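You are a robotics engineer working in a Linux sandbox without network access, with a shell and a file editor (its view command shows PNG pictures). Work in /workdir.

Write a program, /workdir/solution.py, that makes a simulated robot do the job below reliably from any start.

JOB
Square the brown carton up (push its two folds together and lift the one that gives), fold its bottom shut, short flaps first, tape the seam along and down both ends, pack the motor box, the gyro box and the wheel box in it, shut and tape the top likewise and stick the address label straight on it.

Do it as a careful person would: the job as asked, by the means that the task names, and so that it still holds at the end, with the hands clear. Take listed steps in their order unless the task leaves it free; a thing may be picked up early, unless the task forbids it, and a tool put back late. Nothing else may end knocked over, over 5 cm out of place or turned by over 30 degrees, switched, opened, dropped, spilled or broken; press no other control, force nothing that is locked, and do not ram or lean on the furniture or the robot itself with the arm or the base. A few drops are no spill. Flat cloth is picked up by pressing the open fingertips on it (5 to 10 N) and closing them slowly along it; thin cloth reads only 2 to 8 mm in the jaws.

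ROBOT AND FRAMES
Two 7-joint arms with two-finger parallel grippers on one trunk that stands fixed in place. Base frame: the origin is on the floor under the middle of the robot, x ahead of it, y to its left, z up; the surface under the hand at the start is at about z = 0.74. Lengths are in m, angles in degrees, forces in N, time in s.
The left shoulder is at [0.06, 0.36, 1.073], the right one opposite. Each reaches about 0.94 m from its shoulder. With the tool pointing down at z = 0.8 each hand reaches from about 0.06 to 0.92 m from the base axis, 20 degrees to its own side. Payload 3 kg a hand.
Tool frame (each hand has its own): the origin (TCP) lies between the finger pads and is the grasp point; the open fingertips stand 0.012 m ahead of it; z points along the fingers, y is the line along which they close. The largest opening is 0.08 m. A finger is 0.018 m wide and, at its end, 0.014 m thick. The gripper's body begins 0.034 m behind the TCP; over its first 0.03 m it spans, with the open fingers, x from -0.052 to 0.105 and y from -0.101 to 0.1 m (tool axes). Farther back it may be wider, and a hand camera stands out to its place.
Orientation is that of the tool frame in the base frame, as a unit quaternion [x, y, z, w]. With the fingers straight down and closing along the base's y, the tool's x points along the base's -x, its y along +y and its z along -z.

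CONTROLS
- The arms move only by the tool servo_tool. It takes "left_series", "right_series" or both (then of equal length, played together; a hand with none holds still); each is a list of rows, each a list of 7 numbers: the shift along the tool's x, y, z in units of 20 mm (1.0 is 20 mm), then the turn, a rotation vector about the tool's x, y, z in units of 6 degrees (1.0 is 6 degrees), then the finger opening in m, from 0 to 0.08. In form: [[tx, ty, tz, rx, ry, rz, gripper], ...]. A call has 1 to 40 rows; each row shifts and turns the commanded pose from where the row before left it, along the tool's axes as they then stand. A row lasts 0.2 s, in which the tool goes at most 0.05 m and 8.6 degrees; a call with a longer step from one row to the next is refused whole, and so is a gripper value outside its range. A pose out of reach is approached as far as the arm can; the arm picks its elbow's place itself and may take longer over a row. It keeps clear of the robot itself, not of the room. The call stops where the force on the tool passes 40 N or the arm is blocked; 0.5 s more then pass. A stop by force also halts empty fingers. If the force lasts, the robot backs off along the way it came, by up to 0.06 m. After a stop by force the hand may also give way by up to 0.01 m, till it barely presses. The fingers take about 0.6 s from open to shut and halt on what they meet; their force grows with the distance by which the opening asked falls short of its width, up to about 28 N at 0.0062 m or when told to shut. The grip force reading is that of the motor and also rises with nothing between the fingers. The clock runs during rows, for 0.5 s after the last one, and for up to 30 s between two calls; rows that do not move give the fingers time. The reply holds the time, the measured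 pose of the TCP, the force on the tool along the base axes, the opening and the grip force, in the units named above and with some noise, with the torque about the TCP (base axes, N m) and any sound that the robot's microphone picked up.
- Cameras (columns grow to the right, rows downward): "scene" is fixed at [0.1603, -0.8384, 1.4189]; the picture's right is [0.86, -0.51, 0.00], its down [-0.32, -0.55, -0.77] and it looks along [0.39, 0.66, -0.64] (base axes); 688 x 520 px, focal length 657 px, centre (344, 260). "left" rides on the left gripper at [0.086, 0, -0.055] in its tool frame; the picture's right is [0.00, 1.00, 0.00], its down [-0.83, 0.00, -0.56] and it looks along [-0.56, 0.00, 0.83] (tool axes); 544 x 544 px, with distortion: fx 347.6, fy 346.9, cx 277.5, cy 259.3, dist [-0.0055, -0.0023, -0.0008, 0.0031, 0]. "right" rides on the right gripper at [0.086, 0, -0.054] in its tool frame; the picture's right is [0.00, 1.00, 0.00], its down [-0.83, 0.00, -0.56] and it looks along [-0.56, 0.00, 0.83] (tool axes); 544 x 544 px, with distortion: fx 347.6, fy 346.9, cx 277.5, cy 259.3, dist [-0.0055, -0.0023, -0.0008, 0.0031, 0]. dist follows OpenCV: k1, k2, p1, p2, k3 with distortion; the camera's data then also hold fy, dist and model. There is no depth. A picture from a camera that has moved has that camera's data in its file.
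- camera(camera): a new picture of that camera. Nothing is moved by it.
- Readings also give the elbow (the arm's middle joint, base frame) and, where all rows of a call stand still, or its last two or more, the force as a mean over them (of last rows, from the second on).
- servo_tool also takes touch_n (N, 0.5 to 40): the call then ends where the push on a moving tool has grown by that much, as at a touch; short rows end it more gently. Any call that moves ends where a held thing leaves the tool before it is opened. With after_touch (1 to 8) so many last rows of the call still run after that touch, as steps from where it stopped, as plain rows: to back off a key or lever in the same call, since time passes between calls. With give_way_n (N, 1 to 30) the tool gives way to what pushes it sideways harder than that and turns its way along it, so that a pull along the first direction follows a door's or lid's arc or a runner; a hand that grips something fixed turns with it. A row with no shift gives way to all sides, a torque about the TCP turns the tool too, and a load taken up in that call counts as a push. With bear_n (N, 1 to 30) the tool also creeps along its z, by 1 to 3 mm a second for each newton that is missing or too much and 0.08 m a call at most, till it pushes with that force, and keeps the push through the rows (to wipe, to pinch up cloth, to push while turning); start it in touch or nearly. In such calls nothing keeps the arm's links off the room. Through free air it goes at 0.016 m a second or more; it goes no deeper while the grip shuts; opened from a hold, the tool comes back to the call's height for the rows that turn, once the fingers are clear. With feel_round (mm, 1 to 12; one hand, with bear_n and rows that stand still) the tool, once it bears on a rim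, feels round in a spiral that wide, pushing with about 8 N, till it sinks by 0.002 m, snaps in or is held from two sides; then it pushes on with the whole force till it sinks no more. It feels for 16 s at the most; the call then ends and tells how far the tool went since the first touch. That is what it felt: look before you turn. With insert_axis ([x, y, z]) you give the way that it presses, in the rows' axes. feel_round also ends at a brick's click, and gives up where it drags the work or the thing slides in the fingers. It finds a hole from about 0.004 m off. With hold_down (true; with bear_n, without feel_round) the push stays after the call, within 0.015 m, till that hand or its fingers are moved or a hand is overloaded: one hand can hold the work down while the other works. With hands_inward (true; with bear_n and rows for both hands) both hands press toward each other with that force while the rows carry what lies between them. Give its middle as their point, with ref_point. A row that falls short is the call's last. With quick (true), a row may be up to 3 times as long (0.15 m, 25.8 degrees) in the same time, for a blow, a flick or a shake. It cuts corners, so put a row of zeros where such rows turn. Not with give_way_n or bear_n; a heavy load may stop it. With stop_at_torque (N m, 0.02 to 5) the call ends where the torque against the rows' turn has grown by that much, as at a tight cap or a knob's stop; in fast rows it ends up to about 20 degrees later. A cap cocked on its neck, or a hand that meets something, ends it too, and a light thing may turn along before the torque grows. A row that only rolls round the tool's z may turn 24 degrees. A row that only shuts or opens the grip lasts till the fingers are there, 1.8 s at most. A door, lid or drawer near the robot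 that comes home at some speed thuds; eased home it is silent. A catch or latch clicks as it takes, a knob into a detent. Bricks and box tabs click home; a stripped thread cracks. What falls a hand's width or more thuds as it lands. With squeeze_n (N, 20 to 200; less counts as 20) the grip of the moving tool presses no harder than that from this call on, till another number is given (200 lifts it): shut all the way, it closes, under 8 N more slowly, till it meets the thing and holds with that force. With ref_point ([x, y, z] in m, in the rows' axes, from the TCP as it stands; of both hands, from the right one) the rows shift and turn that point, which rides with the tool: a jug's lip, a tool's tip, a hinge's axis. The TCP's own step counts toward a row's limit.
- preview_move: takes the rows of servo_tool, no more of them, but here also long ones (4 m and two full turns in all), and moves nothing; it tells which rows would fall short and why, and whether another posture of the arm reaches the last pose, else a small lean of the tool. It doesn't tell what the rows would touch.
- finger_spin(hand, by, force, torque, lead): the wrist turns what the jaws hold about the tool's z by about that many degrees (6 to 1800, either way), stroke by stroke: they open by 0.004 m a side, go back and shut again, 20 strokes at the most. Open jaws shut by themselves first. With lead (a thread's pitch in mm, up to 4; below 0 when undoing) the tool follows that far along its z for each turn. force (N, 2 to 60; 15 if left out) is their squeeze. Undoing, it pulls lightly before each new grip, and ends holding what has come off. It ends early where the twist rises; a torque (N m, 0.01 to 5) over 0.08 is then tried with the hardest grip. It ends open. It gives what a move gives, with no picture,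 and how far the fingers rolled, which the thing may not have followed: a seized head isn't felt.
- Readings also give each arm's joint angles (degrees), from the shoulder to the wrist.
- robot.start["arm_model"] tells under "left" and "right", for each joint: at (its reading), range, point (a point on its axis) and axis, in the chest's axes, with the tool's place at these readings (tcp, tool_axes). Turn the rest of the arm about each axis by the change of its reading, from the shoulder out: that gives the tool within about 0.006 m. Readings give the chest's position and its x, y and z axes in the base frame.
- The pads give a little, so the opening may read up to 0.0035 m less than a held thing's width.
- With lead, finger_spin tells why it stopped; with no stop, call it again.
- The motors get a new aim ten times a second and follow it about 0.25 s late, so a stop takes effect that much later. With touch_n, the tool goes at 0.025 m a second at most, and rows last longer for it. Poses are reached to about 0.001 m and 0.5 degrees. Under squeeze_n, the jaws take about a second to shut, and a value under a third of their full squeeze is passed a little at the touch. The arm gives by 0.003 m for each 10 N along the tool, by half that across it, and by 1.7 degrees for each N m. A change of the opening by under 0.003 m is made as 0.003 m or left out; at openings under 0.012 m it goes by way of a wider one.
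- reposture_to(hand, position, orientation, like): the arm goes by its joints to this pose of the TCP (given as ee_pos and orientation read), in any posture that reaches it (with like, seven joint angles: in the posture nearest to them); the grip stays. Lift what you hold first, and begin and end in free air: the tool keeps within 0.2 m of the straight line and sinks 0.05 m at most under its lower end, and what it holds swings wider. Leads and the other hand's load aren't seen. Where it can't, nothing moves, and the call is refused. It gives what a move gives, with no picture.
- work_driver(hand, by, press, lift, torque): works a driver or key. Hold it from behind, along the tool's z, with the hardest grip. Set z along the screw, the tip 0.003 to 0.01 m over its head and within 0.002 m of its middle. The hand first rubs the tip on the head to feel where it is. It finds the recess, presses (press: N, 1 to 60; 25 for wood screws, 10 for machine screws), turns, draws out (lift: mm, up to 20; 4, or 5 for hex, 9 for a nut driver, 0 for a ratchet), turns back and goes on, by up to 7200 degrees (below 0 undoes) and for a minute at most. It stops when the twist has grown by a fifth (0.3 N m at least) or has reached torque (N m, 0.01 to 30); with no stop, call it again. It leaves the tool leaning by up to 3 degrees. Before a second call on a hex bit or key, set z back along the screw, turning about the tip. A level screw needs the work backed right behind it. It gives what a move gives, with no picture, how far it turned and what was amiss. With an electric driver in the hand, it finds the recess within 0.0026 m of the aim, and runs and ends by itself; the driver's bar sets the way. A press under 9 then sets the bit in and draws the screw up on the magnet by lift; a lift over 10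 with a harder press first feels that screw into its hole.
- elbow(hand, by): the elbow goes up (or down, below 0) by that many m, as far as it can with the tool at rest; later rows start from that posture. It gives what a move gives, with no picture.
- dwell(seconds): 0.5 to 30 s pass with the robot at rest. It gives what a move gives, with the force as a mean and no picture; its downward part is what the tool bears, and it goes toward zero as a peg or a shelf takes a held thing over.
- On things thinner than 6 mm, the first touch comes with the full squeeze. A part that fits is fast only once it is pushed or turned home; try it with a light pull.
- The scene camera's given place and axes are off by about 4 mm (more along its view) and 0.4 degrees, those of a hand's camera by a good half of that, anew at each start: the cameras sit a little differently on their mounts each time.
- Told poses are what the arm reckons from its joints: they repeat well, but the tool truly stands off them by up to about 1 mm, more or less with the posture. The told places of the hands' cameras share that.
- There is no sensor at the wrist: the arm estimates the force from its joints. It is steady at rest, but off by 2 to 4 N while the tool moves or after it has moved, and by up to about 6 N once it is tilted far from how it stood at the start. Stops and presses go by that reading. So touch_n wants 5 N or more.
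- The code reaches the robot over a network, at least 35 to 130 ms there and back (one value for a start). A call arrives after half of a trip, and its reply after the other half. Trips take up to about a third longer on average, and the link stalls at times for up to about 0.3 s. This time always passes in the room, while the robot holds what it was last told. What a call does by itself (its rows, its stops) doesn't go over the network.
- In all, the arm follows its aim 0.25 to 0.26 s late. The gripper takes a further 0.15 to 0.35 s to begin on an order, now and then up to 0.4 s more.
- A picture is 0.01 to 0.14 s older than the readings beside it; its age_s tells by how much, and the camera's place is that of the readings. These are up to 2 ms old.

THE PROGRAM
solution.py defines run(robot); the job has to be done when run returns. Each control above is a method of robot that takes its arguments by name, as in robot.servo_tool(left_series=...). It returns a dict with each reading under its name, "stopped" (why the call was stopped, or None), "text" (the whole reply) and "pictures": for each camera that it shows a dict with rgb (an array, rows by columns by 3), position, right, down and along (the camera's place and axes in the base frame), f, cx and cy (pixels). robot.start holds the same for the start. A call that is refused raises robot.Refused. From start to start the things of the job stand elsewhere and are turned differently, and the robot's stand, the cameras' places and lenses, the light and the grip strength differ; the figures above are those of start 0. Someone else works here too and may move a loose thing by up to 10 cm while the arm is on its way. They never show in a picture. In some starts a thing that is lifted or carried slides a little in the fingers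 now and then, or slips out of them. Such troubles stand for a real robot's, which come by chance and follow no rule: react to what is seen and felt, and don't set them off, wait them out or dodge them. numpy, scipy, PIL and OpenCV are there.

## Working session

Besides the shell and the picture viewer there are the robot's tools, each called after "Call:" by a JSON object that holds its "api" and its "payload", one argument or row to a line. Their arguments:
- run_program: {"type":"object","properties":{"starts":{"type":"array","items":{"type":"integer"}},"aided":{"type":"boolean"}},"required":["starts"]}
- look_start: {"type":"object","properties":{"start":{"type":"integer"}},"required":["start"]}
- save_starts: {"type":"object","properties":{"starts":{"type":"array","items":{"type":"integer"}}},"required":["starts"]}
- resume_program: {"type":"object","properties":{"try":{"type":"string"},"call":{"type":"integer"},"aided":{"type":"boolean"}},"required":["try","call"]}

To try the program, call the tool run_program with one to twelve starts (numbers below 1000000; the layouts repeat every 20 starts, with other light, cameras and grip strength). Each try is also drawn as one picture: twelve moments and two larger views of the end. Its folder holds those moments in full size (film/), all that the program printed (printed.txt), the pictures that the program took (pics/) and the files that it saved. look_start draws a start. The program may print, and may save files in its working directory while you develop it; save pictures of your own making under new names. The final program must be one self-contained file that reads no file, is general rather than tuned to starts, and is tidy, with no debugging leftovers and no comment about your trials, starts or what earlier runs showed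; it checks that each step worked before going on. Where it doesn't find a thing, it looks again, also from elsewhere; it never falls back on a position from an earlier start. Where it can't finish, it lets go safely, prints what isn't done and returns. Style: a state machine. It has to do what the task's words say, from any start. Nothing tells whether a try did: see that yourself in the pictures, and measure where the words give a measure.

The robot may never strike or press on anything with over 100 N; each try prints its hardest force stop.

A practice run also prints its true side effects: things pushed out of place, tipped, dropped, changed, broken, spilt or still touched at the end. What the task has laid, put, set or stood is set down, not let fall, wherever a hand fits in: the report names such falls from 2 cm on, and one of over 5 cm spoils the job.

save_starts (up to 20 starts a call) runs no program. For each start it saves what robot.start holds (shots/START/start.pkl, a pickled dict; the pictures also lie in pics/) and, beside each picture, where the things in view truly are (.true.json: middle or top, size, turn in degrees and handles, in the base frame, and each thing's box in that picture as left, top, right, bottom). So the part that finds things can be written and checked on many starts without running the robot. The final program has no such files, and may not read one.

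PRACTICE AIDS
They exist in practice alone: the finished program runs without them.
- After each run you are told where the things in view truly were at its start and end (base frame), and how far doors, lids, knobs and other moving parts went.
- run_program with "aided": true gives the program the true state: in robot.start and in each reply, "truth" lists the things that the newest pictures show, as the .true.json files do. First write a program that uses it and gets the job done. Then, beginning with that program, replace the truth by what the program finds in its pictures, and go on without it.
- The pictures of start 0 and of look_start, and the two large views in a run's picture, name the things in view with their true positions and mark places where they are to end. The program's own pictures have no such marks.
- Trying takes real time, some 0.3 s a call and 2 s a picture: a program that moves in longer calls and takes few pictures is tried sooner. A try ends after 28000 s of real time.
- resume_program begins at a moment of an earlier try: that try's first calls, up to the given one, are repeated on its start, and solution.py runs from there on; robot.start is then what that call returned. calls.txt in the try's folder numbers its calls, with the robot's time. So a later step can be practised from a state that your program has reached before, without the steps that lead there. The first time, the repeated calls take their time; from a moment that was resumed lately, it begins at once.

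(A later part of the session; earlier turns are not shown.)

```bash
cd /workdir && ls versions && diff <(cat versions/v1_run136.py) solution.py | wc -l && wc solution.py && python3 -c "import ast;ast.parse(open('solution.py').read())" && cat dev/final.sh
```

```text
v1_run136.py
212
  2205  12596 107470 solution.py
#!/bin/bash
cd /workdir; cat src/a_base.py src/b_arms.py src/c_moves.py src/d_eyes.py src/e_room.py src/f_job.py > solution.py
OMP_NUM_THREADS=1 python3 -c "import runpy,os; os.chdir('/tmp'); runpy.run_path('/workdir/solution.py')" || echo BUILD BROKEN
python3 - <<'P'
import ast,collections,re
s=open('/workdir/solution.py').read(); t=ast.parse(s); used=collections.Counter(); defs=[]
for n in ast.walk(t):
    if isinstance(n,ast.Name) and isinstance(n.ctx,ast.Load): used[n.id]+=1
    if isinstance(n,ast.Attribute) and isinstance(n.ctx,ast.Load): used[n.attr]+=1
    if isinstance(n,(ast.FunctionDef,ast.ClassDef)): defs.append(n.name)
    if isinstance(n,ast.Name) and isinstance(n.ctx,ast.Store): defs.append(n.id)
    if isinstance(n,ast.Attribute) and isinstance(n.ctx,ast.Store): defs.append(n.attr)
    if isinstance(n,ast.alias): defs.append(n.asname or n.name)
print('unused:',sorted({d for d in defs if not used[d] and not d.startswith('_')}))
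for n in ast.walk(t):
    if isinstance(n,ast.FunctionDef):
        loads={m.id for m in ast.walk(n) if isinstance(m,ast.Name) and isinstance(m.ctx,ast.Load)}
        st={m.id for m in ast.walk(n) if isinstance(m,ast.Name) and isinstance(m.ctx,ast.Store)}|{a.arg for a in n.args.args}
        u=st-loads-{'_','self'}
        if u: print('unused in',n.name,u)
L=s.split('\n'); print(len(L),'lines; longest',max(map(len,L)),'; over 130:',sum(len(l)>130 for l in L))
P
```

```bash
cd /workdir && diff versions/v1_run136.py solution.py
```

```text
459c459
<     """Past a certain angle the left wall leans on the left hand's body: how far the carton slides away, and the hand rises."""
---
>     """How far the carton slides away and the left hand rises, once the left wall leans on that hand's body."""
680c680
<     """Viewpoints onto the carton's lid with its far end, and with its near end: for both hands, or for the right one in turn."""
---
>     """Viewpoints onto the lid with its far end and with its near end: for both hands, or the right one in turn."""
701c701,702
<     "card": lambda r, y, b: ramp(r, 0.04, 0.11) * ramp(y, 0.07, 0.15) * ramp(r, 0.5, 0.42) * np.maximum(ramp(y, 0.52, 0.44), ramp(b, -0.8, -0.65)),
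---
>     "card": lambda r, y, b: (ramp(r, 0.04, 0.11) * ramp(y, 0.07, 0.15) * ramp(r, 0.5, 0.42)
>                              * np.maximum(ramp(y, 0.52, 0.44), ramp(b, -0.8, -0.65))),
705,706c706,709
<     "gyro box": lambda r, y, b: np.maximum(ramp(y - r, 0.12, 0.28), ramp(b, -0.1, 0.05) * ramp(y - r, 0.02, 0.06)) * ramp(r, -0.03, -0.09),
<     "wheel box": lambda r, y, b: np.maximum(ramp(r, 0.42, 0.5), ramp(r - y / 2, 0.09, 0.15)) * ramp(y, -0.02, 0.03) * ramp(r + b, -0.9, -0.7),
---
>     "gyro box": lambda r, y, b: (np.maximum(ramp(y - r, 0.12, 0.28), ramp(b, -0.1, 0.05) * ramp(y - r, 0.02, 0.06))
>                                  * ramp(r, -0.03, -0.09)),
>     "wheel box": lambda r, y, b: (np.maximum(ramp(r, 0.42, 0.5), ramp(r - y / 2, 0.09, 0.15))
>                                   * ramp(y, -0.02, 0.03) * ramp(r + b, -0.9, -0.7)),
772c775,776
<         return (xy * (1 + k1 * r2 + k2 * r2 ** 2 + 2 * (xy @ tangential)[..., None]) + r2 * tangential) * self.focal + self.centre
---
>         distorted = xy * (1 + k1 * r2 + k2 * r2 ** 2 + 2 * (xy @ tangential)[..., None]) + r2 * tangential
>         return distorted * self.focal + self.centre
814a819,823
> def plane(xs, ys, z=0.0):
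>     """Points at that height: rows along x, columns along y."""
>     return np.stack(np.meshgrid(xs, ys, [z], indexing="ij"), -1)[:, :, 0]
> 
> 
816,818c825,826
<     """Each view's image on a level plane: rows along x, columns along y."""
<     points = np.stack(np.meshgrid(xs, ys, [z], indexing="ij"), -1)[:, :, 0]
<     return np.array([view.sample(image(view), points) for view in views])
---
>     """Each view's image on a level plane."""
>     return np.array([view.sample(image(view), plane(xs, ys, z)) for view in views])
832c840,841
<     image = cv2.filter2D(image, -1, cv2.getStructuringElement(cv2.MORPH_ELLIPSE, (size, size)).astype(np.float32), borderType=cv2.BORDER_CONSTANT)
---
>     disc = cv2.getStructuringElement(cv2.MORPH_ELLIPSE, (size, size)).astype(np.float32)
>     image = cv2.filter2D(image, -1, disc, borderType=cv2.BORDER_CONSTANT)
854c863,864
<         values = minimize(loss, values, method="Nelder-Mead", options=dict(initial_simplex=simplex, maxfev=22 * len(values))).x
---
>         options = dict(initial_simplex=simplex, maxfev=22 * len(values))
>         values = minimize(loss, values, method="Nelder-Mead", options=options).x
960c970
<         points = np.stack(np.meshgrid(np.linspace(-0.04, -0.021, 20), np.r_[-0.1:-0.055:10j, 0.055:0.1:10j], [0.01]), -1)[:, :, 0]
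---
>         points = plane(np.linspace(-0.04, -0.021, 20), np.r_[-0.1:-0.055:10j, 0.055:0.1:10j], 0.01)
962c972
<         return mean_seen((profiles.max(2) - profiles.min(2)).ravel())
---
>         return mean_seen(np.ptp(profiles, axis=1).ravel())
984d993
<     points = np.stack(np.meshgrid(xs, ys, [0], indexing="ij"), -1)[:, :, 0]
987c996
<         bright = np.array([view.sample(view.bright, frame(points)) for view in views])
---
>         bright = np.array([view.sample(view.bright, frame(plane(xs, ys))) for view in views])
1038,1039c1047,1048
<     fits = [fit(views, model, [(*start[:2], guess.yaw + by, shear) for start in starts for by in range(-90, 90, 10)], (0.01, 0.01, 5, 8))
<             for shear in (0, 60)]
---
>     guesses = [(*start[:2], guess.yaw + by) for start in starts for by in range(-90, 90, 10)]
>     fits = [fit(views, model, [(*values, shear) for values in guesses], (0.01, 0.01, 5, 8)) for shear in (0, 60)]
1087a1097,1099
>     def model(*values):
>         return [(colour, 1, [(view.hand @ slip(*values))(body)])]
> 
1089c1101
<     values, quality = fit([view], lambda *values: [(colour, 1, [(view.hand @ slip(*values))(body)])], guesses, [3] + [0.003] * len(ways))
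---
>     values, quality = fit([view], model, guesses, [3] + [0.003] * len(ways))
1104c1116
<     points = face(np.stack(np.meshgrid(xs, np.concatenate(strips), [0], indexing="ij"), -1)[:, :, 0])
---
>     points = face(plane(xs, np.concatenate(strips)))
1128c1140,1141
<     return np.vstack([frame_points(low, high, max(0.016, 0.45 * np.subtract(high, low).min())) for low, high in hand_parts(opening)])
---
>     return np.vstack([frame_points(low, high, max(0.016, 0.45 * np.subtract(high, low).min()))
>                       for low, high in hand_parts(opening)])
1221c1234,1235
<             blocks += [Block(self.gun @ place(*ROLL), (0, 0), 0.058, ROLL_RADIUS), Block(self.gun @ place(-0.035, 0, 0), (0.066, 0.012), 0.043),
---
>             blocks += [Block(self.gun @ place(*ROLL), (0, 0), 0.058, ROLL_RADIUS),
>                        Block(self.gun @ place(-0.035, 0, 0), (0.066, 0.012), 0.043),
1258c1272,1273
<             cramped = np.maximum(0.44 + 0.002 * max(-95 - yaw, 0) - x, 0) + np.maximum(x - 0.6, 0) + np.maximum(np.abs(y + 0.21) - 0.11, 0)
---
>             cramped = (np.maximum(0.44 + 0.002 * max(-95 - yaw, 0) - x, 0) + np.maximum(x - 0.6, 0)
>                        + np.maximum(np.abs(y + 0.21) - 0.11, 0))
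1278,1279c1293,1295
<         best, = self.places(body, sheet * vec(1, 0.5, 1), grid((0.45, 0.58), (-0.3, -0.06)), (-98, TIP_YAW, -86), dislike, tidying)
<         here, = self.places(body, sheet * vec(1, 0.5, 1), tube.p[None], [tube.yaw], dislike, tidying)
---
>         feet = sheet * vec(1, 0.5, 1)
>         best, = self.places(body, feet, grid((0.45, 0.58), (-0.3, -0.06)), TIP_YAWS, dislike, tidying)
>         here, = self.places(body, feet, tube.p[None], [tube.yaw], dislike, tidying)
1287c1303
<         return self.places(body, circle(0.115), grid((0.45, 0.58), (-0.31, -0.06)), (-98, TIP_YAW, -86), dislike, tidying)[0]
---
>         return self.places(body, circle(0.115), grid((0.45, 0.58), (-0.31, -0.06)), TIP_YAWS, dislike, tidying)[0]
1299c1315,1316
<             clouds += [swept(carton, [side_clamp(30, 0), side_clamp(30, 0.02), on_long_flaps(-75), in_long_flaps(-85)], 0.06)]
---
>             beats = [side_clamp(30, 0), side_clamp(30, 0.02), on_long_flaps(-75), in_long_flaps(-85)]
>             clouds += [swept(carton, beats, 0.06)]
1308c1325,1326
<             near_end, handle_end = (np.hypot(*(shifts - turned(Z, yaw) @ (back * X) - SHOULDER[RIGHT]).T[:2]) for back in (LENGTH, 0.34))
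---
>             near_end, handle_end, far_stack = (np.hypot(*(shifts + turned(Z, yaw) @ (ahead * X) - SHOULDER[hand]).T[:2])
>                                                for hand, ahead in ((RIGHT, -LENGTH), (RIGHT, -0.34), (LEFT, 0.029)))
1312c1330
<             stretched = np.maximum(np.hypot(*(shifts + turned(Z, yaw) @ (0.029 * X) - SHOULDER[LEFT]).T[:2]) - 0.775, 0)
---
>             stretched = np.maximum(far_stack - 0.775, 0)
1316c1334,1335
<         return self.places(underside(*clouds), footprint(0.11, 0.08), grid((0.45, 0.58), (-0.31, -0.05)), range(-6, 28, 3), dislike, tidying)[0]
---
>         shifts = grid((0.45, 0.58), (-0.31, -0.05))
>         return self.places(underside(*clouds), footprint(0.11, 0.08), shifts, range(-6, 28, 3), dislike, tidying)[0]
1342c1361,1362
<                 shift = self.shift_of(name, carton, underside(needed, square.points), Block(flat, (FLAT_LENGTH, FLAT_WIDTH), 0.011))
---
>                 obstacle = Block(flat, (FLAT_LENGTH, FLAT_WIDTH), 0.011)
>                 shift = self.shift_of(name, carton, underside(needed, square.points), obstacle)
1367c1387
<         """How to drag the fallen gun, if it cannot be taken as it is. If it stands, it is dragged sideways, and tips over."""
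---
>         """How to drag the fallen gun, if it cannot be taken as it is. Dragged sideways, a standing gun tips over."""
1377c1397,1398
<             return self.clearance(turn(hand), shifts, blocks) - [strain(RIGHT, pose) + apart(pose, within_reach(RIGHT, pose)) for pose in hands]
---
>             awkward = [strain(RIGHT, pose) + apart(pose, within_reach(RIGHT, pose)) for pose in hands]
>             return self.clearance(turn(hand), shifts, blocks) - awkward
1385c1406,1407
<             return self.best_slide(RIGHT, gun, body, vec(width, width, GUN_RESTS[rest](ROLL_RIMS)[:, 2].max()), blocks, shifts, clearance)
---
>             top = vec(width, width, GUN_RESTS[rest](ROLL_RIMS)[:, 2].max())
>             return self.best_slide(RIGHT, gun, body, top, blocks, shifts, clearance)
1409c1431,1432
< GUN_OUTLINE = np.vstack([ROLL_RIMS, frame_points(HANDLE[0], HANDLE[-1], 0.015), frame_points((0.13, -0.044, -0.028), (0.203, -0.02, 0.028), 0.015)])
---
> GUN_OUTLINE = np.vstack([ROLL_RIMS, frame_points(HANDLE[0], HANDLE[-1], 0.015),
>                          frame_points((0.13, -0.044, -0.028), (0.203, -0.02, 0.028), 0.015)])
1411c1434,1435
< TIP_YAW = -92
---
> TIP_YAW = -92  # of the tube when it is tipped
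> TIP_YAWS = TIP_YAW - 6, TIP_YAW, TIP_YAW + 6
1564c1588
<         except Trouble as trouble:
---
>         except (Trouble, ValueError) as trouble:
1753c1777,1778
<                     arms.persist(at(flat, [at_both_folds(angle, self.floor) for angle in span(max(first, start), last, step)]), tries=4)
---
>                     beats = [at_both_folds(angle, self.floor) for angle in span(max(first, start), last, step)]
>                     arms.persist(at(flat, beats), tries=4)
1760c1785,1786
<             arms.move({hand: [arms.aim[hand].shifted(flat.R @ vec(-0.035 * SIDE[hand], 0, 0.025))] for hand in HANDS}, step=0.006)
---
>             away = {hand: [arms.aim[hand].shifted(flat.R @ vec(-0.035 * SIDE[hand], 0, 0.025))] for hand in HANDS}
>             arms.move(away, step=0.006)
1837c1863,1864
<         arms.reposture(RIGHT, within_reach(RIGHT, carton @ on_short_flaps(-0.018, 0.17 + 0.02 * self.visit)[RIGHT]), ELBOW_OUT)
---
>         high = carton @ on_short_flaps(-0.018, 0.17 + 0.02 * self.visit)[RIGHT]
>         arms.reposture(RIGHT, within_reach(RIGHT, high), ELBOW_OUT)
1864c1891,1892
<             self.work(carton, [{LEFT: pose} for pose in (on_both_short_flaps(0.08).shifted(0.07 * Y), over[LEFT], beside[LEFT])], step=0.015)
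---
>             way = on_both_short_flaps(0.08).shifted(0.07 * Y), over[LEFT], beside[LEFT]
>             self.work(carton, [{LEFT: pose} for pose in way], step=0.015)
2000,2001c2028,2030
<         arms.travel({RIGHT: within_reach(RIGHT, home @ over_handle_end(ahead, 0.31, 0))}, height=arms.aim[RIGHT].p[2])
<         arms.move({RIGHT: [within_reach(RIGHT, home @ over_handle_end(ahead, 0.31, lean)) for lean in (30, 55, 30, 0)]}, turn=5)
---
>         swing = [within_reach(RIGHT, home @ over_handle_end(ahead, 0.31, lean)) for lean in (30, 55, 30, 0)]
>         arms.travel({RIGHT: swing[-1]}, height=arms.aim[RIGHT].p[2])
>         arms.move({RIGHT: swing}, turn=5)
2004c2033,2034
<         self.work(home, [{RIGHT: over_handle_end(ahead + x, rise + z, 0)} for x, _, z in shifts] + [{RIGHT: over_handle_end(0, 0.003, 12)}], step=0.01)
---
>         way = [over_handle_end(ahead + x, rise + z, 0) for x, _, z in shifts] + [over_handle_end(0, 0.003, 12)]
>         self.work(home, [{RIGHT: pose} for pose in way], step=0.01)
2011c2041,2042
<         self.check(taped and min(self.flaps.values()) > 70, "the tape does not hold the seam from end to end", self.hold_shut)
---
>         shut = min(self.flaps.values()) > 70
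>         self.check(taped and shut, "the tape does not hold the seam from end to end", self.hold_shut)
2087c2118,2119
<         expect(self.picture(LEFT).shows(name, (carton @ in_carton(end, top + 0.004))(body)), f"the {name} is not in the carton")
---
>         lies = (carton @ in_carton(end, top + 0.004))(body)
>         expect(self.picture(LEFT).shows(name, lies), f"the {name} is not in the carton")
2116,2117c2148,2149
<         farthest = [label @ on_label(x, z, 36) for x, z in ((-0.09, 0.2), (-0.08, 0.05), (-0.07, 0.01), (-0.025, 0.01), (-0.02, 0.1))]
<         arms.begin(LEFT, farthest, POINTING_AHEAD[min(self.visit - 1, 2):])
---
>         farthest = (-0.09, 0.2), (-0.08, 0.05), (-0.07, 0.01), (-0.025, 0.01), (-0.02, 0.1)
>         arms.begin(LEFT, [label @ on_label(x, z, 36) for x, z in farthest], POINTING_AHEAD[min(self.visit - 1, 2):])
2147c2179,2180
<         self.work(spot, [{LEFT: on_label(-0.085, 0.05, 52).shifted(0.05 * Y)}, {LEFT: on_label(-0.085, 0.1, 52).shifted(0.17 * Y)}], step=0.02)
---
>         way = on_label(-0.085, 0.05, 52).shifted(0.05 * Y), on_label(-0.085, 0.1, 52).shifted(0.17 * Y)
>         self.work(spot, [{LEFT: pose} for pose in way], step=0.02)
```

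Call:
{"api": "run_program", "payload": {
  "starts": [212,213,214,215,216,217,218,219,220,221,222,223]
}}

```text
start 212: the program ran to its end; ended at 983 s after 453 calls; force stops 1, the hardest at 50 N; side effects: none; picture: runs/137_start212/film.png
truly, at the start (base frame, m): motor box middle [0.374, 0.034, 0.758], turned 130.0 degrees; brown carton inside top [0.362, -0.146, 0.811], turned -94.0 degrees; gyro box middle [0.375, 0.146, 0.753], turned 137.0 degrees; wheel box middle [0.479, 0.035, 0.755], turned -137.0 degrees; address label middle [0.621, 0.048, 0.815], turned -94.0 degrees; label feeder middle [0.659, 0.045, 0.777], turned -94.0 degrees; brown carton back top flap middle [0.47, -0.289, 0.75], turned to 0.0 degrees (shut 90.0, open 0.0); brown carton right top flap middle [0.464, -0.317, 0.744], turned to -0.0 degrees (shut 90.0, open 0.0); brown carton back wall middle [0.391, -0.284, 0.75], turned to 178.0 degrees (shut 90.0, open 0.0); brown carton front top flap middle [0.48, -0.155, 0.742], turned to 0.0 degrees (shut 90.0, open 0.0); brown carton right wall middle [0.389, -0.311, 0.744], turned to 2.0 degrees (shut 90.0, open 0.0); red tape gun middle [0.551, -0.476, 0.769], turned -9.0 degrees; brown carton left top flap middle [0.478, -0.127, 0.748], turned to 0.0 degrees (shut 90.0, open 0.0); brown carton left wall middle [0.403, -0.122, 0.748], turned to 2.0 degrees (shut 90.0, open 0.0); brown carton back bottom flap middle [0.312, -0.278, 0.75], turned to 0.0 degrees (shut 90.0, open 0.0); brown carton right bottom flap middle [0.314, -0.306, 0.744], turned to -0.0 degrees (shut 90.0, open 0.0)
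truly, at the end (base frame, m): brown carton middle [0.464, -0.086, 0.786], turned 19.0 degrees; address label middle [0.479, -0.119, 0.833], turned -71.0 degrees; new propeller middle [0.499, -0.61, 0.765], turned 0.0 degrees; red tape gun middle [0.539, -0.473, 0.769], turned -8.0 degrees; thick washer middle [0.404, -0.702, 0.751], turned 90.0 degrees; knurled nut middle [0.404, -0.754, 0.753], turned 90.0 degrees; brown carton back top flap middle [0.502, -0.184, 0.831], turned to 89.9 degrees (shut 90.0, open 0.0); label feeder middle [0.659, 0.045, 0.777], turned -94.0 degrees; brown carton back wall middle [0.513, -0.216, 0.786], turned to 91.6 degrees (shut 90.0, open 0.0); spinner cone middle [0.404, -0.814, 0.771], turned 90.0 degrees; brown carton left top flap middle [0.43, -0.171, 0.827], turned to 89.8 degrees (shut 90.0, open 0.0); brown carton front top flap middle [0.475, -0.119, 0.831], turned to 90.2 degrees (shut 90.0, open 0.0); brown carton left wall middle [0.397, -0.183, 0.786], turned to 88.4 degrees (shut 90.0, open 0.0)
truly, parts that move: brown carton back top flap turns from 90 (shut) to 0 (open) degrees: 0 at the start, -84.6 to 90.4 on the way, 89.9 at the end; brown carton right top flap turns from 90 (shut) to 0 (open) degrees: -0 at the start, -0 to 103.7 on the way, 89.8 at the end; brown carton back wall turns from 90 (shut) to 0 (open) degrees: 178 at the start, 46.3 to 178 on the way, 91.6 at the end; brown carton front top flap turns from 90 (shut) to 0 (open) degrees: 0 at the start, -84.4 to 90.4 on the way, 90.2 at the end; brown carton right wall turns from 90 (shut) to 0 (open) degrees: 2 at the start, 2 to 133.7 on the way, 88.4 at the end; brown carton left top flap turns from 90 (shut) to 0 (open) degrees: 0 at the start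, -1.3 to 101.2 on the way, 89.8 at the end; brown carton left wall turns from 90 (shut) to 0 (open) degrees: 2 at the start, 2 to 133.7 on the way, 88.4 at the end; brown carton back bottom flap turns from 90 (shut) to 0 (open) degrees: 0 at the start, -1.5 to 90.4 on the way, 90 at the end
fold_short_flaps: a move was stopped in row 19 (left hand): the force on the tool passed its limit at 50 N
The job is done.

start 213: the program ran to its end; ended at 999 s after 465 calls; force stops 0; side effects: none; picture: runs/137_start213/film.png
truly, at the start (base frame, m): motor box middle [0.322, -0.079, 0.758], turned -124.0 degrees; brown carton inside top [0.485, -0.175, 0.811], turned -117.0 degrees; gyro box middle [0.306, 0.072, 0.753], turned 11.0 degrees; wheel box middle [0.467, 0.066, 0.755], turned -70.0 degrees; address label middle [0.584, 0.052, 0.815], turned -103.0 degrees; label feeder middle [0.621, 0.043, 0.777], turned -103.0 degrees; brown carton back wall middle [0.457, -0.313, 0.75], turned to 178.0 degrees (shut 90.0, open 0.0); brown carton back bottom flap middle [0.387, -0.276, 0.75], turned to 0.0 degrees (shut 90.0, open 0.0); brown carton right wall middle [0.445, -0.337, 0.744], turned to 2.0 degrees (shut 90.0, open 0.0); brown carton right bottom flap middle [0.378, -0.303, 0.744], turned to -0.0 degrees (shut 90.0, open 0.0); brown carton back top flap middle [0.528, -0.349, 0.75], turned to 0.0 degrees (shut 90.0, open 0.0); brown carton right top flap middle [0.512, -0.372, 0.744], turned to -0.0 degrees (shut 90.0, open 0.0); yellow video lead middle [0.63, 0.425, 0.743]; yellow video plug middle [0.747, 0.402, 0.746], turned -90.0 degrees; brown carton front bottom flap middle [0.449, -0.156, 0.742], turned to 0.0 degrees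 (shut 90.0, open 0.0); brown carton left wall middle [0.532, -0.168, 0.748], turned to 2.0 degrees (shut 90.0, open 0.0)
truly, at the end (base frame, m): brown carton middle [0.453, -0.105, 0.786], turned 22.0 degrees; address label middle [0.464, -0.14, 0.833], turned -66.0 degrees; red tape gun middle [0.498, -0.522, 0.769], turned -9.0 degrees; new propeller middle [0.449, -0.66, 0.765], turned 0.0 degrees; label feeder middle [0.621, 0.043, 0.777], turned -103.0 degrees; brown carton back top flap middle [0.495, -0.2, 0.831], turned to 89.9 degrees (shut 90.0, open 0.0); thick washer middle [0.354, -0.752, 0.751], turned 90.0 degrees; brown carton left top flap middle [0.423, -0.191, 0.827], turned to 89.9 degrees (shut 90.0, open 0.0); brown carton back wall middle [0.508, -0.231, 0.786], turned to 91.4 degrees (shut 90.0, open 0.0); yellow video lead middle [0.63, 0.425, 0.743]; brown carton left wall middle [0.391, -0.205, 0.786], turned to 88.6 degrees (shut 90.0, open 0.0); knurled nut middle [0.354, -0.804, 0.753], turned 90.0 degrees
truly, parts that move: brown carton back wall turns from 90 (shut) to 0 (open) degrees: 178 at the start, 46.1 to 178 on the way, 91.4 at the end; brown carton back bottom flap turns from 90 (shut) to 0 (open) degrees: 0 at the start, -1.6 to 90.4 on the way, 90 at the end; brown carton right wall turns from 90 (shut) to 0 (open) degrees: 2 at the start, 2 to 133.9 on the way, 88.6 at the end; brown carton right bottom flap turns from 90 (shut) to 0 (open) degrees: -0 at the start, -0 to 153.5 on the way, 89.7 at the end; brown carton back top flap turns from 90 (shut) to 0 (open) degrees: 0 at the start, -85.7 to 90.4 on the way, 89.9 at the end; brown carton right top flap turns from 90 (shut) to 0 (open) degrees: -0 at the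 start, -0 to 101.4 on the way, 89.9 at the end; brown carton front bottom flap turns from 90 (shut) to 0 (open) degrees: 0 at the start, 0 to 90.5 on the way, 90 at the end; brown carton left wall turns from 90 (shut) to 0 (open) degrees: 2 at the start, 2 to 133.9 on the way, 88.6 at the end
make_room: the wheel box has moved
The job is done.

start 214: the program ran to its end; ended at 950 s after 440 calls; force stops 1, the hardest at 40 N; side effects: none; picture: runs/137_start214/film.png
truly, at the start (base frame, m): motor box middle [0.435, 0.248, 0.758], turned -165.0 degrees; brown carton inside top [0.415, -0.038, 0.811], turned -111.0 degrees; gyro box middle [0.34, 0.238, 0.753], turned 61.0 degrees; wheel box middle [0.358, 0.141, 0.755], turned 167.0 degrees; address label middle [0.562, 0.187, 0.815], turned -53.0 degrees; carton leaflet middle [0.79, -0.147, 0.873], turned -86.0 degrees; label feeder middle [0.592, 0.21, 0.777], turned -53.0 degrees; brown carton left top flap middle [0.531, -0.054, 0.748], turned to 0.0 degrees (shut 90.0, open 0.0); brown carton front top flap middle [0.525, -0.081, 0.742], turned to 0.0 degrees (shut 90.0, open 0.0); brown carton back top flap middle [0.475, -0.207, 0.75], turned to 0.0 degrees (shut 90.0, open 0.0); brown carton left wall middle [0.461, -0.026, 0.748], turned to 2.0 degrees (shut 90.0, open 0.0); brown carton right top flap middle [0.462, -0.231, 0.744], turned to -0.0 degrees (shut 90.0, open 0.0); brown carton back wall middle [0.402, -0.178, 0.75], turned to 178.0 degrees (shut 90.0, open 0.0); red tape gun middle [0.471, -0.362, 0.769], turned -7.0 degrees; brown carton right wall middle [0.392, -0.204, 0.744], turned to 2.0 degrees (shut 90.0, open 0.0); brown carton left bottom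 flap middle [0.391, 0.001, 0.748], turned to 0.0 degrees (shut 90.0, open 0.0)
truly, at the end (base frame, m): brown carton middle [0.43, -0.017, 0.786], turned 26.0 degrees; address label middle [0.457, -0.047, 0.833], turned -64.0 degrees; new propeller middle [0.449, -0.51, 0.765], turned 0.0 degrees; label feeder middle [0.593, 0.21, 0.777], turned -52.0 degrees; thick washer middle [0.354, -0.602, 0.751], turned 90.0 degrees; red tape gun middle [0.483, -0.363, 0.769], turned -6.0 degrees; knurled nut middle [0.354, -0.654, 0.753], turned 90.0 degrees; spinner cone middle [0.354, -0.714, 0.771], turned 90.0 degrees; brown carton front top flap middle [0.445, -0.048, 0.831], turned to 90.3 degrees (shut 90.0, open 0.0); brown carton right top flap middle [0.518, -0.052, 0.827], turned to 90.0 degrees (shut 90.0, open 0.0); brown carton right wall middle [0.549, -0.037, 0.786], turned to 88.5 degrees (shut 90.0, open 0.0); brown carton left top flap middle [0.405, -0.105, 0.827], turned to 90.0 degrees (shut 90.0, open 0.0); brown carton back top flap middle [0.478, -0.11, 0.831], turned to 89.9 degrees (shut 90.0, open 0.0); broken propeller middle [0.671, -0.673, 0.745], turned -82.0 degrees
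truly, parts that move: brown carton left top flap turns from 90 (shut) to 0 (open) degrees: 0 at the start, 0 to 101.4 on the way, 90 at the end; brown carton front top flap turns from 90 (shut) to 0 (open) degrees: 0 at the start, -85.1 to 90.4 on the way, 90.3 at the end; brown carton back top flap turns from 90 (shut) to 0 (open) degrees: 0 at the start, -83.7 to 90.4 on the way, 89.9 at the end; brown carton left wall turns from 90 (shut) to 0 (open) degrees: 2 at the start, 2 to 133.8 on the way, 88.5 at the end; brown carton right top flap turns from 90 (shut) to 0 (open) degrees: -0 at the start, -0 to 102.3 on the way, 90 at the end; brown carton back wall turns from 90 (shut) to 0 (open) degrees: 178 at the start, 46.2 to 178 on the way, 91.5 at the end; brown carton right wall turns from 90 (shut) to 0 (open) degrees: 2 at the start, 2 to 133.9 on the way, 88.5 at the end; brown carton left bottom flap turns from 90 (shut) to 0 (open) degrees: 0 at the start, 0 to 155.3 on the way, 89.7 at the end
fold_short_flaps: the robot refused: it found no way there; nothing moved
The job is done.

start 215: the program ran to its end; ended at 1167 s after 549 calls; force stops 0; side effects: none; picture: runs/137_start215/film.png
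truly, at the start (base frame, m): motor box middle [0.341, 0.057, 0.758], turned 18.0 degrees; brown carton inside top [0.289, -0.104, 0.811], turned -88.0 degrees; gyro box middle [0.36, 0.184, 0.753], turned 96.0 degrees; wheel box middle [0.457, 0.165, 0.755], turned -121.0 degrees; address label middle [0.566, 0.121, 0.815], turned -72.0 degrees; label feeder middle [0.602, 0.133, 0.777], turned -72.0 degrees; carton leaflet middle [0.786, -0.199, 0.873], turned -81.0 degrees; red tape gun middle [0.454, -0.432, 0.769], turned -7.0 degrees; brown carton back top flap middle [0.412, -0.234, 0.75], turned to 0.0 degrees (shut 90.0, open 0.0); brown carton right top flap middle [0.409, -0.262, 0.744], turned to -0.0 degrees (shut 90.0, open 0.0); yellow video lead middle [0.63, 0.525, 0.743]; brown carton front top flap middle [0.407, -0.1, 0.742], turned to 0.0 degrees (shut 90.0, open 0.0); yellow video plug middle [0.747, 0.502, 0.746], turned -90.0 degrees; brown carton back wall middle [0.333, -0.237, 0.75], turned to 178.0 degrees (shut 90.0, open 0.0); brown carton right wall middle [0.334, -0.265, 0.744], turned to 2.0 degrees (shut 90.0, open 0.0); brown carton left top flap middle [0.402, -0.072, 0.748], turned to 0.0 degrees (shut 90.0, open 0.0)
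truly, at the end (base frame, m): brown carton middle [0.447, -0.07, 0.786], turned 17.0 degrees; address label middle [0.455, -0.106, 0.833], turned -73.0 degrees; new propeller middle [0.449, -0.56, 0.765], turned 0.0 degrees; red tape gun middle [0.469, -0.43, 0.769], turned -5.0 degrees; label feeder middle [0.602, 0.132, 0.777], turned -72.0 degrees; thick washer middle [0.354, -0.652, 0.751], turned 90.0 degrees; knurled nut middle [0.354, -0.704, 0.753], turned 90.0 degrees; spinner cone middle [0.354, -0.764, 0.771], turned 90.0 degrees; brown carton front top flap middle [0.457, -0.103, 0.831], turned to 90.2 degrees (shut 90.0, open 0.0); brown carton back top flap middle [0.48, -0.169, 0.831], turned to 89.9 degrees (shut 90.0, open 0.0); brown carton back wall middle [0.49, -0.202, 0.786], turned to 91.4 degrees (shut 90.0, open 0.0); brown carton left top flap middle [0.409, -0.153, 0.827], turned to 89.9 degrees (shut 90.0, open 0.0); brown carton right top flap middle [0.529, -0.119, 0.827], turned to 89.9 degrees (shut 90.0, open 0.0)
truly, parts that move: brown carton back top flap turns from 90 (shut) to 0 (open) degrees: 0 at the start, -83.8 to 90.4 on the way, 89.9 at the end; brown carton right top flap turns from 90 (shut) to 0 (open) degrees: -0 at the start, -0 to 100.9 on the way, 89.9 at the end; brown carton front top flap turns from 90 (shut) to 0 (open) degrees: 0 at the start, -84 to 90.4 on the way, 90.2 at the end; brown carton back wall turns from 90 (shut) to 0 (open) degrees: 178 at the start, 45.4 to 178 on the way, 91.4 at the end; brown carton right wall turns from 90 (shut) to 0 (open) degrees: 2 at the start, 2 to 134.6 on the way, 88.6 at the end; brown carton left top flap turns from 90 (shut) to 0 (open) degrees: 0 at the start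, 0 to 101 on the way, 89.9 at the end; brown carton left wall turns from 90 (shut) to 0 (open) degrees: 2 at the start, 2 to 134.6 on the way, 88.6 at the end; brown carton left bottom flap turns from 90 (shut) to 0 (open) degrees: 0 at the start, 0 to 154.1 on the way, 89.7 at the end
take_gun: a thing has slipped out of the fingers
put_gun_back: the tape gun was not found
check_tape: the tape does not hold the seam from end to end
The job is done.

start 216: the program ran to its end; ended at 1023 s after 488 calls; force stops 1, the hardest at 40 N; side effects: none; picture: runs/137_start216/film.png
truly, at the start (base frame, m): brown carton middle [0.467, -0.186, 0.742], turned -1.0 degrees; motor box middle [0.39, 0.089, 0.758], turned 152.0 degrees; brown carton inside top [0.466, -0.225, 0.811], turned -1.0 degrees; gyro box middle [0.466, 0.177, 0.753], turned -90.0 degrees; wheel box middle [0.505, 0.01, 0.755], turned 76.0 degrees; address label middle [0.616, 0.101, 0.815], turned -107.0 degrees; brown carton left bottom flap middle [0.437, -0.26, 0.748], turned to 0.0 degrees (shut 90.0, open 0.0); brown carton front bottom flap middle [0.465, -0.265, 0.742], turned to 0.0 degrees (shut 90.0, open 0.0); brown carton left wall middle [0.439, -0.185, 0.748], turned to 2.0 degrees (shut 90.0, open 0.0); brown carton back bottom flap middle [0.6, -0.268, 0.75], turned to 0.0 degrees (shut 90.0, open 0.0); brown carton left top flap middle [0.441, -0.11, 0.748], turned to 0.0 degrees (shut 90.0, open 0.0); red tape gun middle [0.534, -0.424, 0.769], turned -6.0 degrees; brown carton front top flap middle [0.469, -0.107, 0.742], turned to 0.0 degrees (shut 90.0, open 0.0); brown carton back wall middle [0.602, -0.189, 0.75], turned to 178.0 degrees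 (shut 90.0, open 0.0); label feeder middle [0.652, 0.09, 0.777], turned -107.0 degrees; brown carton back top flap middle [0.604, -0.11, 0.75], turned to 0.0 degrees (shut 90.0, open 0.0)
truly, at the end (base frame, m): brown carton middle [0.486, -0.082, 0.786], turned 20.0 degrees; address label middle [0.5, -0.116, 0.833], turned -69.0 degrees; new propeller middle [0.499, -0.56, 0.765], turned 0.0 degrees; red tape gun middle [0.526, -0.421, 0.769], turned -5.0 degrees; thick washer middle [0.404, -0.652, 0.751], turned 90.0 degrees; knurled nut middle [0.404, -0.704, 0.753], turned 90.0 degrees; spinner cone middle [0.404, -0.764, 0.771], turned 90.0 degrees; label feeder middle [0.652, 0.09, 0.777], turned -107.0 degrees; brown carton back top flap middle [0.525, -0.178, 0.831], turned to 89.9 degrees (shut 90.0, open 0.0); brown carton left top flap middle [0.453, -0.167, 0.827], turned to 89.9 degrees (shut 90.0, open 0.0); brown carton front top flap middle [0.498, -0.114, 0.831], turned to 90.2 degrees (shut 90.0, open 0.0); brown carton back wall middle [0.537, -0.21, 0.786], turned to 91.6 degrees (shut 90.0, open 0.0); brown carton left wall middle [0.421, -0.18, 0.786], turned to 88.4 degrees (shut 90.0, open 0.0)
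truly, parts that move: brown carton left bottom flap turns from 90 (shut) to 0 (open) degrees: 0 at the start, 0 to 155.4 on the way, 89.7 at the end; brown carton front bottom flap turns from 90 (shut) to 0 (open) degrees: 0 at the start, 0 to 90.4 on the way, 90 at the end; brown carton left wall turns from 90 (shut) to 0 (open) degrees: 2 at the start, 2 to 133.7 on the way, 88.4 at the end; brown carton back bottom flap turns from 90 (shut) to 0 (open) degrees: 0 at the start, -1.6 to 90.4 on the way, 90 at the end; brown carton left top flap turns from 90 (shut) to 0 (open) degrees: 0 at the start, 0 to 101.6 on the way, 89.9 at the end; brown carton front top flap turns from 90 (shut) to 0 (open) degrees: 0 at the start, -85.4 to 90.4 on the way, 90.2 at the end; brown carton back wall turns from 90 (shut) to 0 (open) degrees: 178 at the start, 46.3 to 178 on the way, 91.6 at the end; brown carton back top flap turns from 90 (shut) to 0 (open) degrees: 0 at the start, -85.6 to 90.4 on the way, 89.9 at the end
make_room: the wheel box has moved
The job is done.

start 217: the program ran to its end; ended at 1002 s after 461 calls; force stops 0; side effects: none; picture: runs/137_start217/film.png
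truly, at the start (base frame, m): brown carton middle [0.572, -0.144, 0.742], turned -89.0 degrees; motor box middle [0.391, -0.056, 0.758], turned -91.0 degrees; brown carton inside top [0.534, -0.144, 0.811], turned -89.0 degrees; gyro box middle [0.469, 0.01, 0.753], turned 58.0 degrees; wheel box middle [0.56, 0.103, 0.755], turned 12.0 degrees; address label middle [0.691, 0.046, 0.815], turned -107.0 degrees; brown carton back wall middle [0.574, -0.279, 0.75], turned to 178.0 degrees (shut 90.0, open 0.0); brown carton back bottom flap middle [0.495, -0.28, 0.75], turned to 0.0 degrees (shut 90.0, open 0.0); red tape gun middle [0.545, -0.435, 0.769], turned -11.0 degrees; brown carton right bottom flap middle [0.5, -0.308, 0.744], turned to -0.0 degrees (shut 90.0, open 0.0); brown carton back top flap middle [0.653, -0.278, 0.75], turned to 0.0 degrees (shut 90.0, open 0.0); brown carton front bottom flap middle [0.493, -0.145, 0.742], turned to 0.0 degrees (shut 90.0, open 0.0); brown carton left wall middle [0.572, -0.116, 0.748], turned to 2.0 degrees (shut 90.0, open 0.0); label feeder middle [0.728, 0.035, 0.777], turned -107.0 degrees; brown carton front top flap middle [0.651, -0.143, 0.742], turned to 0.0 degrees (shut 90.0, open 0.0); brown carton left bottom flap middle [0.497, -0.117, 0.748], turned to 0.0 degrees (shut 90.0, open 0.0)
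truly, at the end (base frame, m): brown carton middle [0.499, -0.091, 0.786], turned 17.0 degrees; address label middle [0.506, -0.128, 0.833], turned -73.0 degrees; red tape gun middle [0.537, -0.43, 0.769], turned -11.0 degrees; new propeller middle [0.549, -0.66, 0.765], turned 0.0 degrees; thick washer middle [0.454, -0.752, 0.751], turned 90.0 degrees; brown carton back top flap middle [0.532, -0.19, 0.831], turned to 89.9 degrees (shut 90.0, open 0.0); brown carton left top flap middle [0.461, -0.175, 0.827], turned to 89.9 degrees (shut 90.0, open 0.0); brown carton back wall middle [0.542, -0.223, 0.786], turned to 91.5 degrees (shut 90.0, open 0.0); knurled nut middle [0.454, -0.804, 0.753], turned 90.0 degrees; brown carton left wall middle [0.428, -0.185, 0.786], turned to 88.5 degrees (shut 90.0, open 0.0); brown carton front top flap middle [0.509, -0.124, 0.831], turned to 90.2 degrees (shut 90.0, open 0.0)
truly, parts that move: brown carton back wall turns from 90 (shut) to 0 (open) degrees: 178 at the start, 45.6 to 178 on the way, 91.5 at the end; brown carton back bottom flap turns from 90 (shut) to 0 (open) degrees: 0 at the start, -1.6 to 90.5 on the way, 90 at the end; brown carton right bottom flap turns from 90 (shut) to 0 (open) degrees: -0 at the start, -0 to 154.2 on the way, 89.7 at the end; brown carton back top flap turns from 90 (shut) to 0 (open) degrees: 0 at the start, -85.1 to 90.4 on the way, 89.9 at the end; brown carton front bottom flap turns from 90 (shut) to 0 (open) degrees: 0 at the start, 0 to 90.6 on the way, 90 at the end; brown carton left wall turns from 90 (shut) to 0 (open) degrees: 2 at the start, 2 to 134.4 on the way, 88.5 at the end; brown carton front top flap turns from 90 (shut) to 0 (open) degrees: 0 at the start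, -84.5 to 90.4 on the way, 90.2 at the end; brown carton left bottom flap turns from 90 (shut) to 0 (open) degrees: 0 at the start, 0 to 154.8 on the way, 89.7 at the end
The job is done.

start 218: the program ran to its end; ended at 965 s after 438 calls; force stops 0; side effects: none; picture: runs/137_start218/film.png
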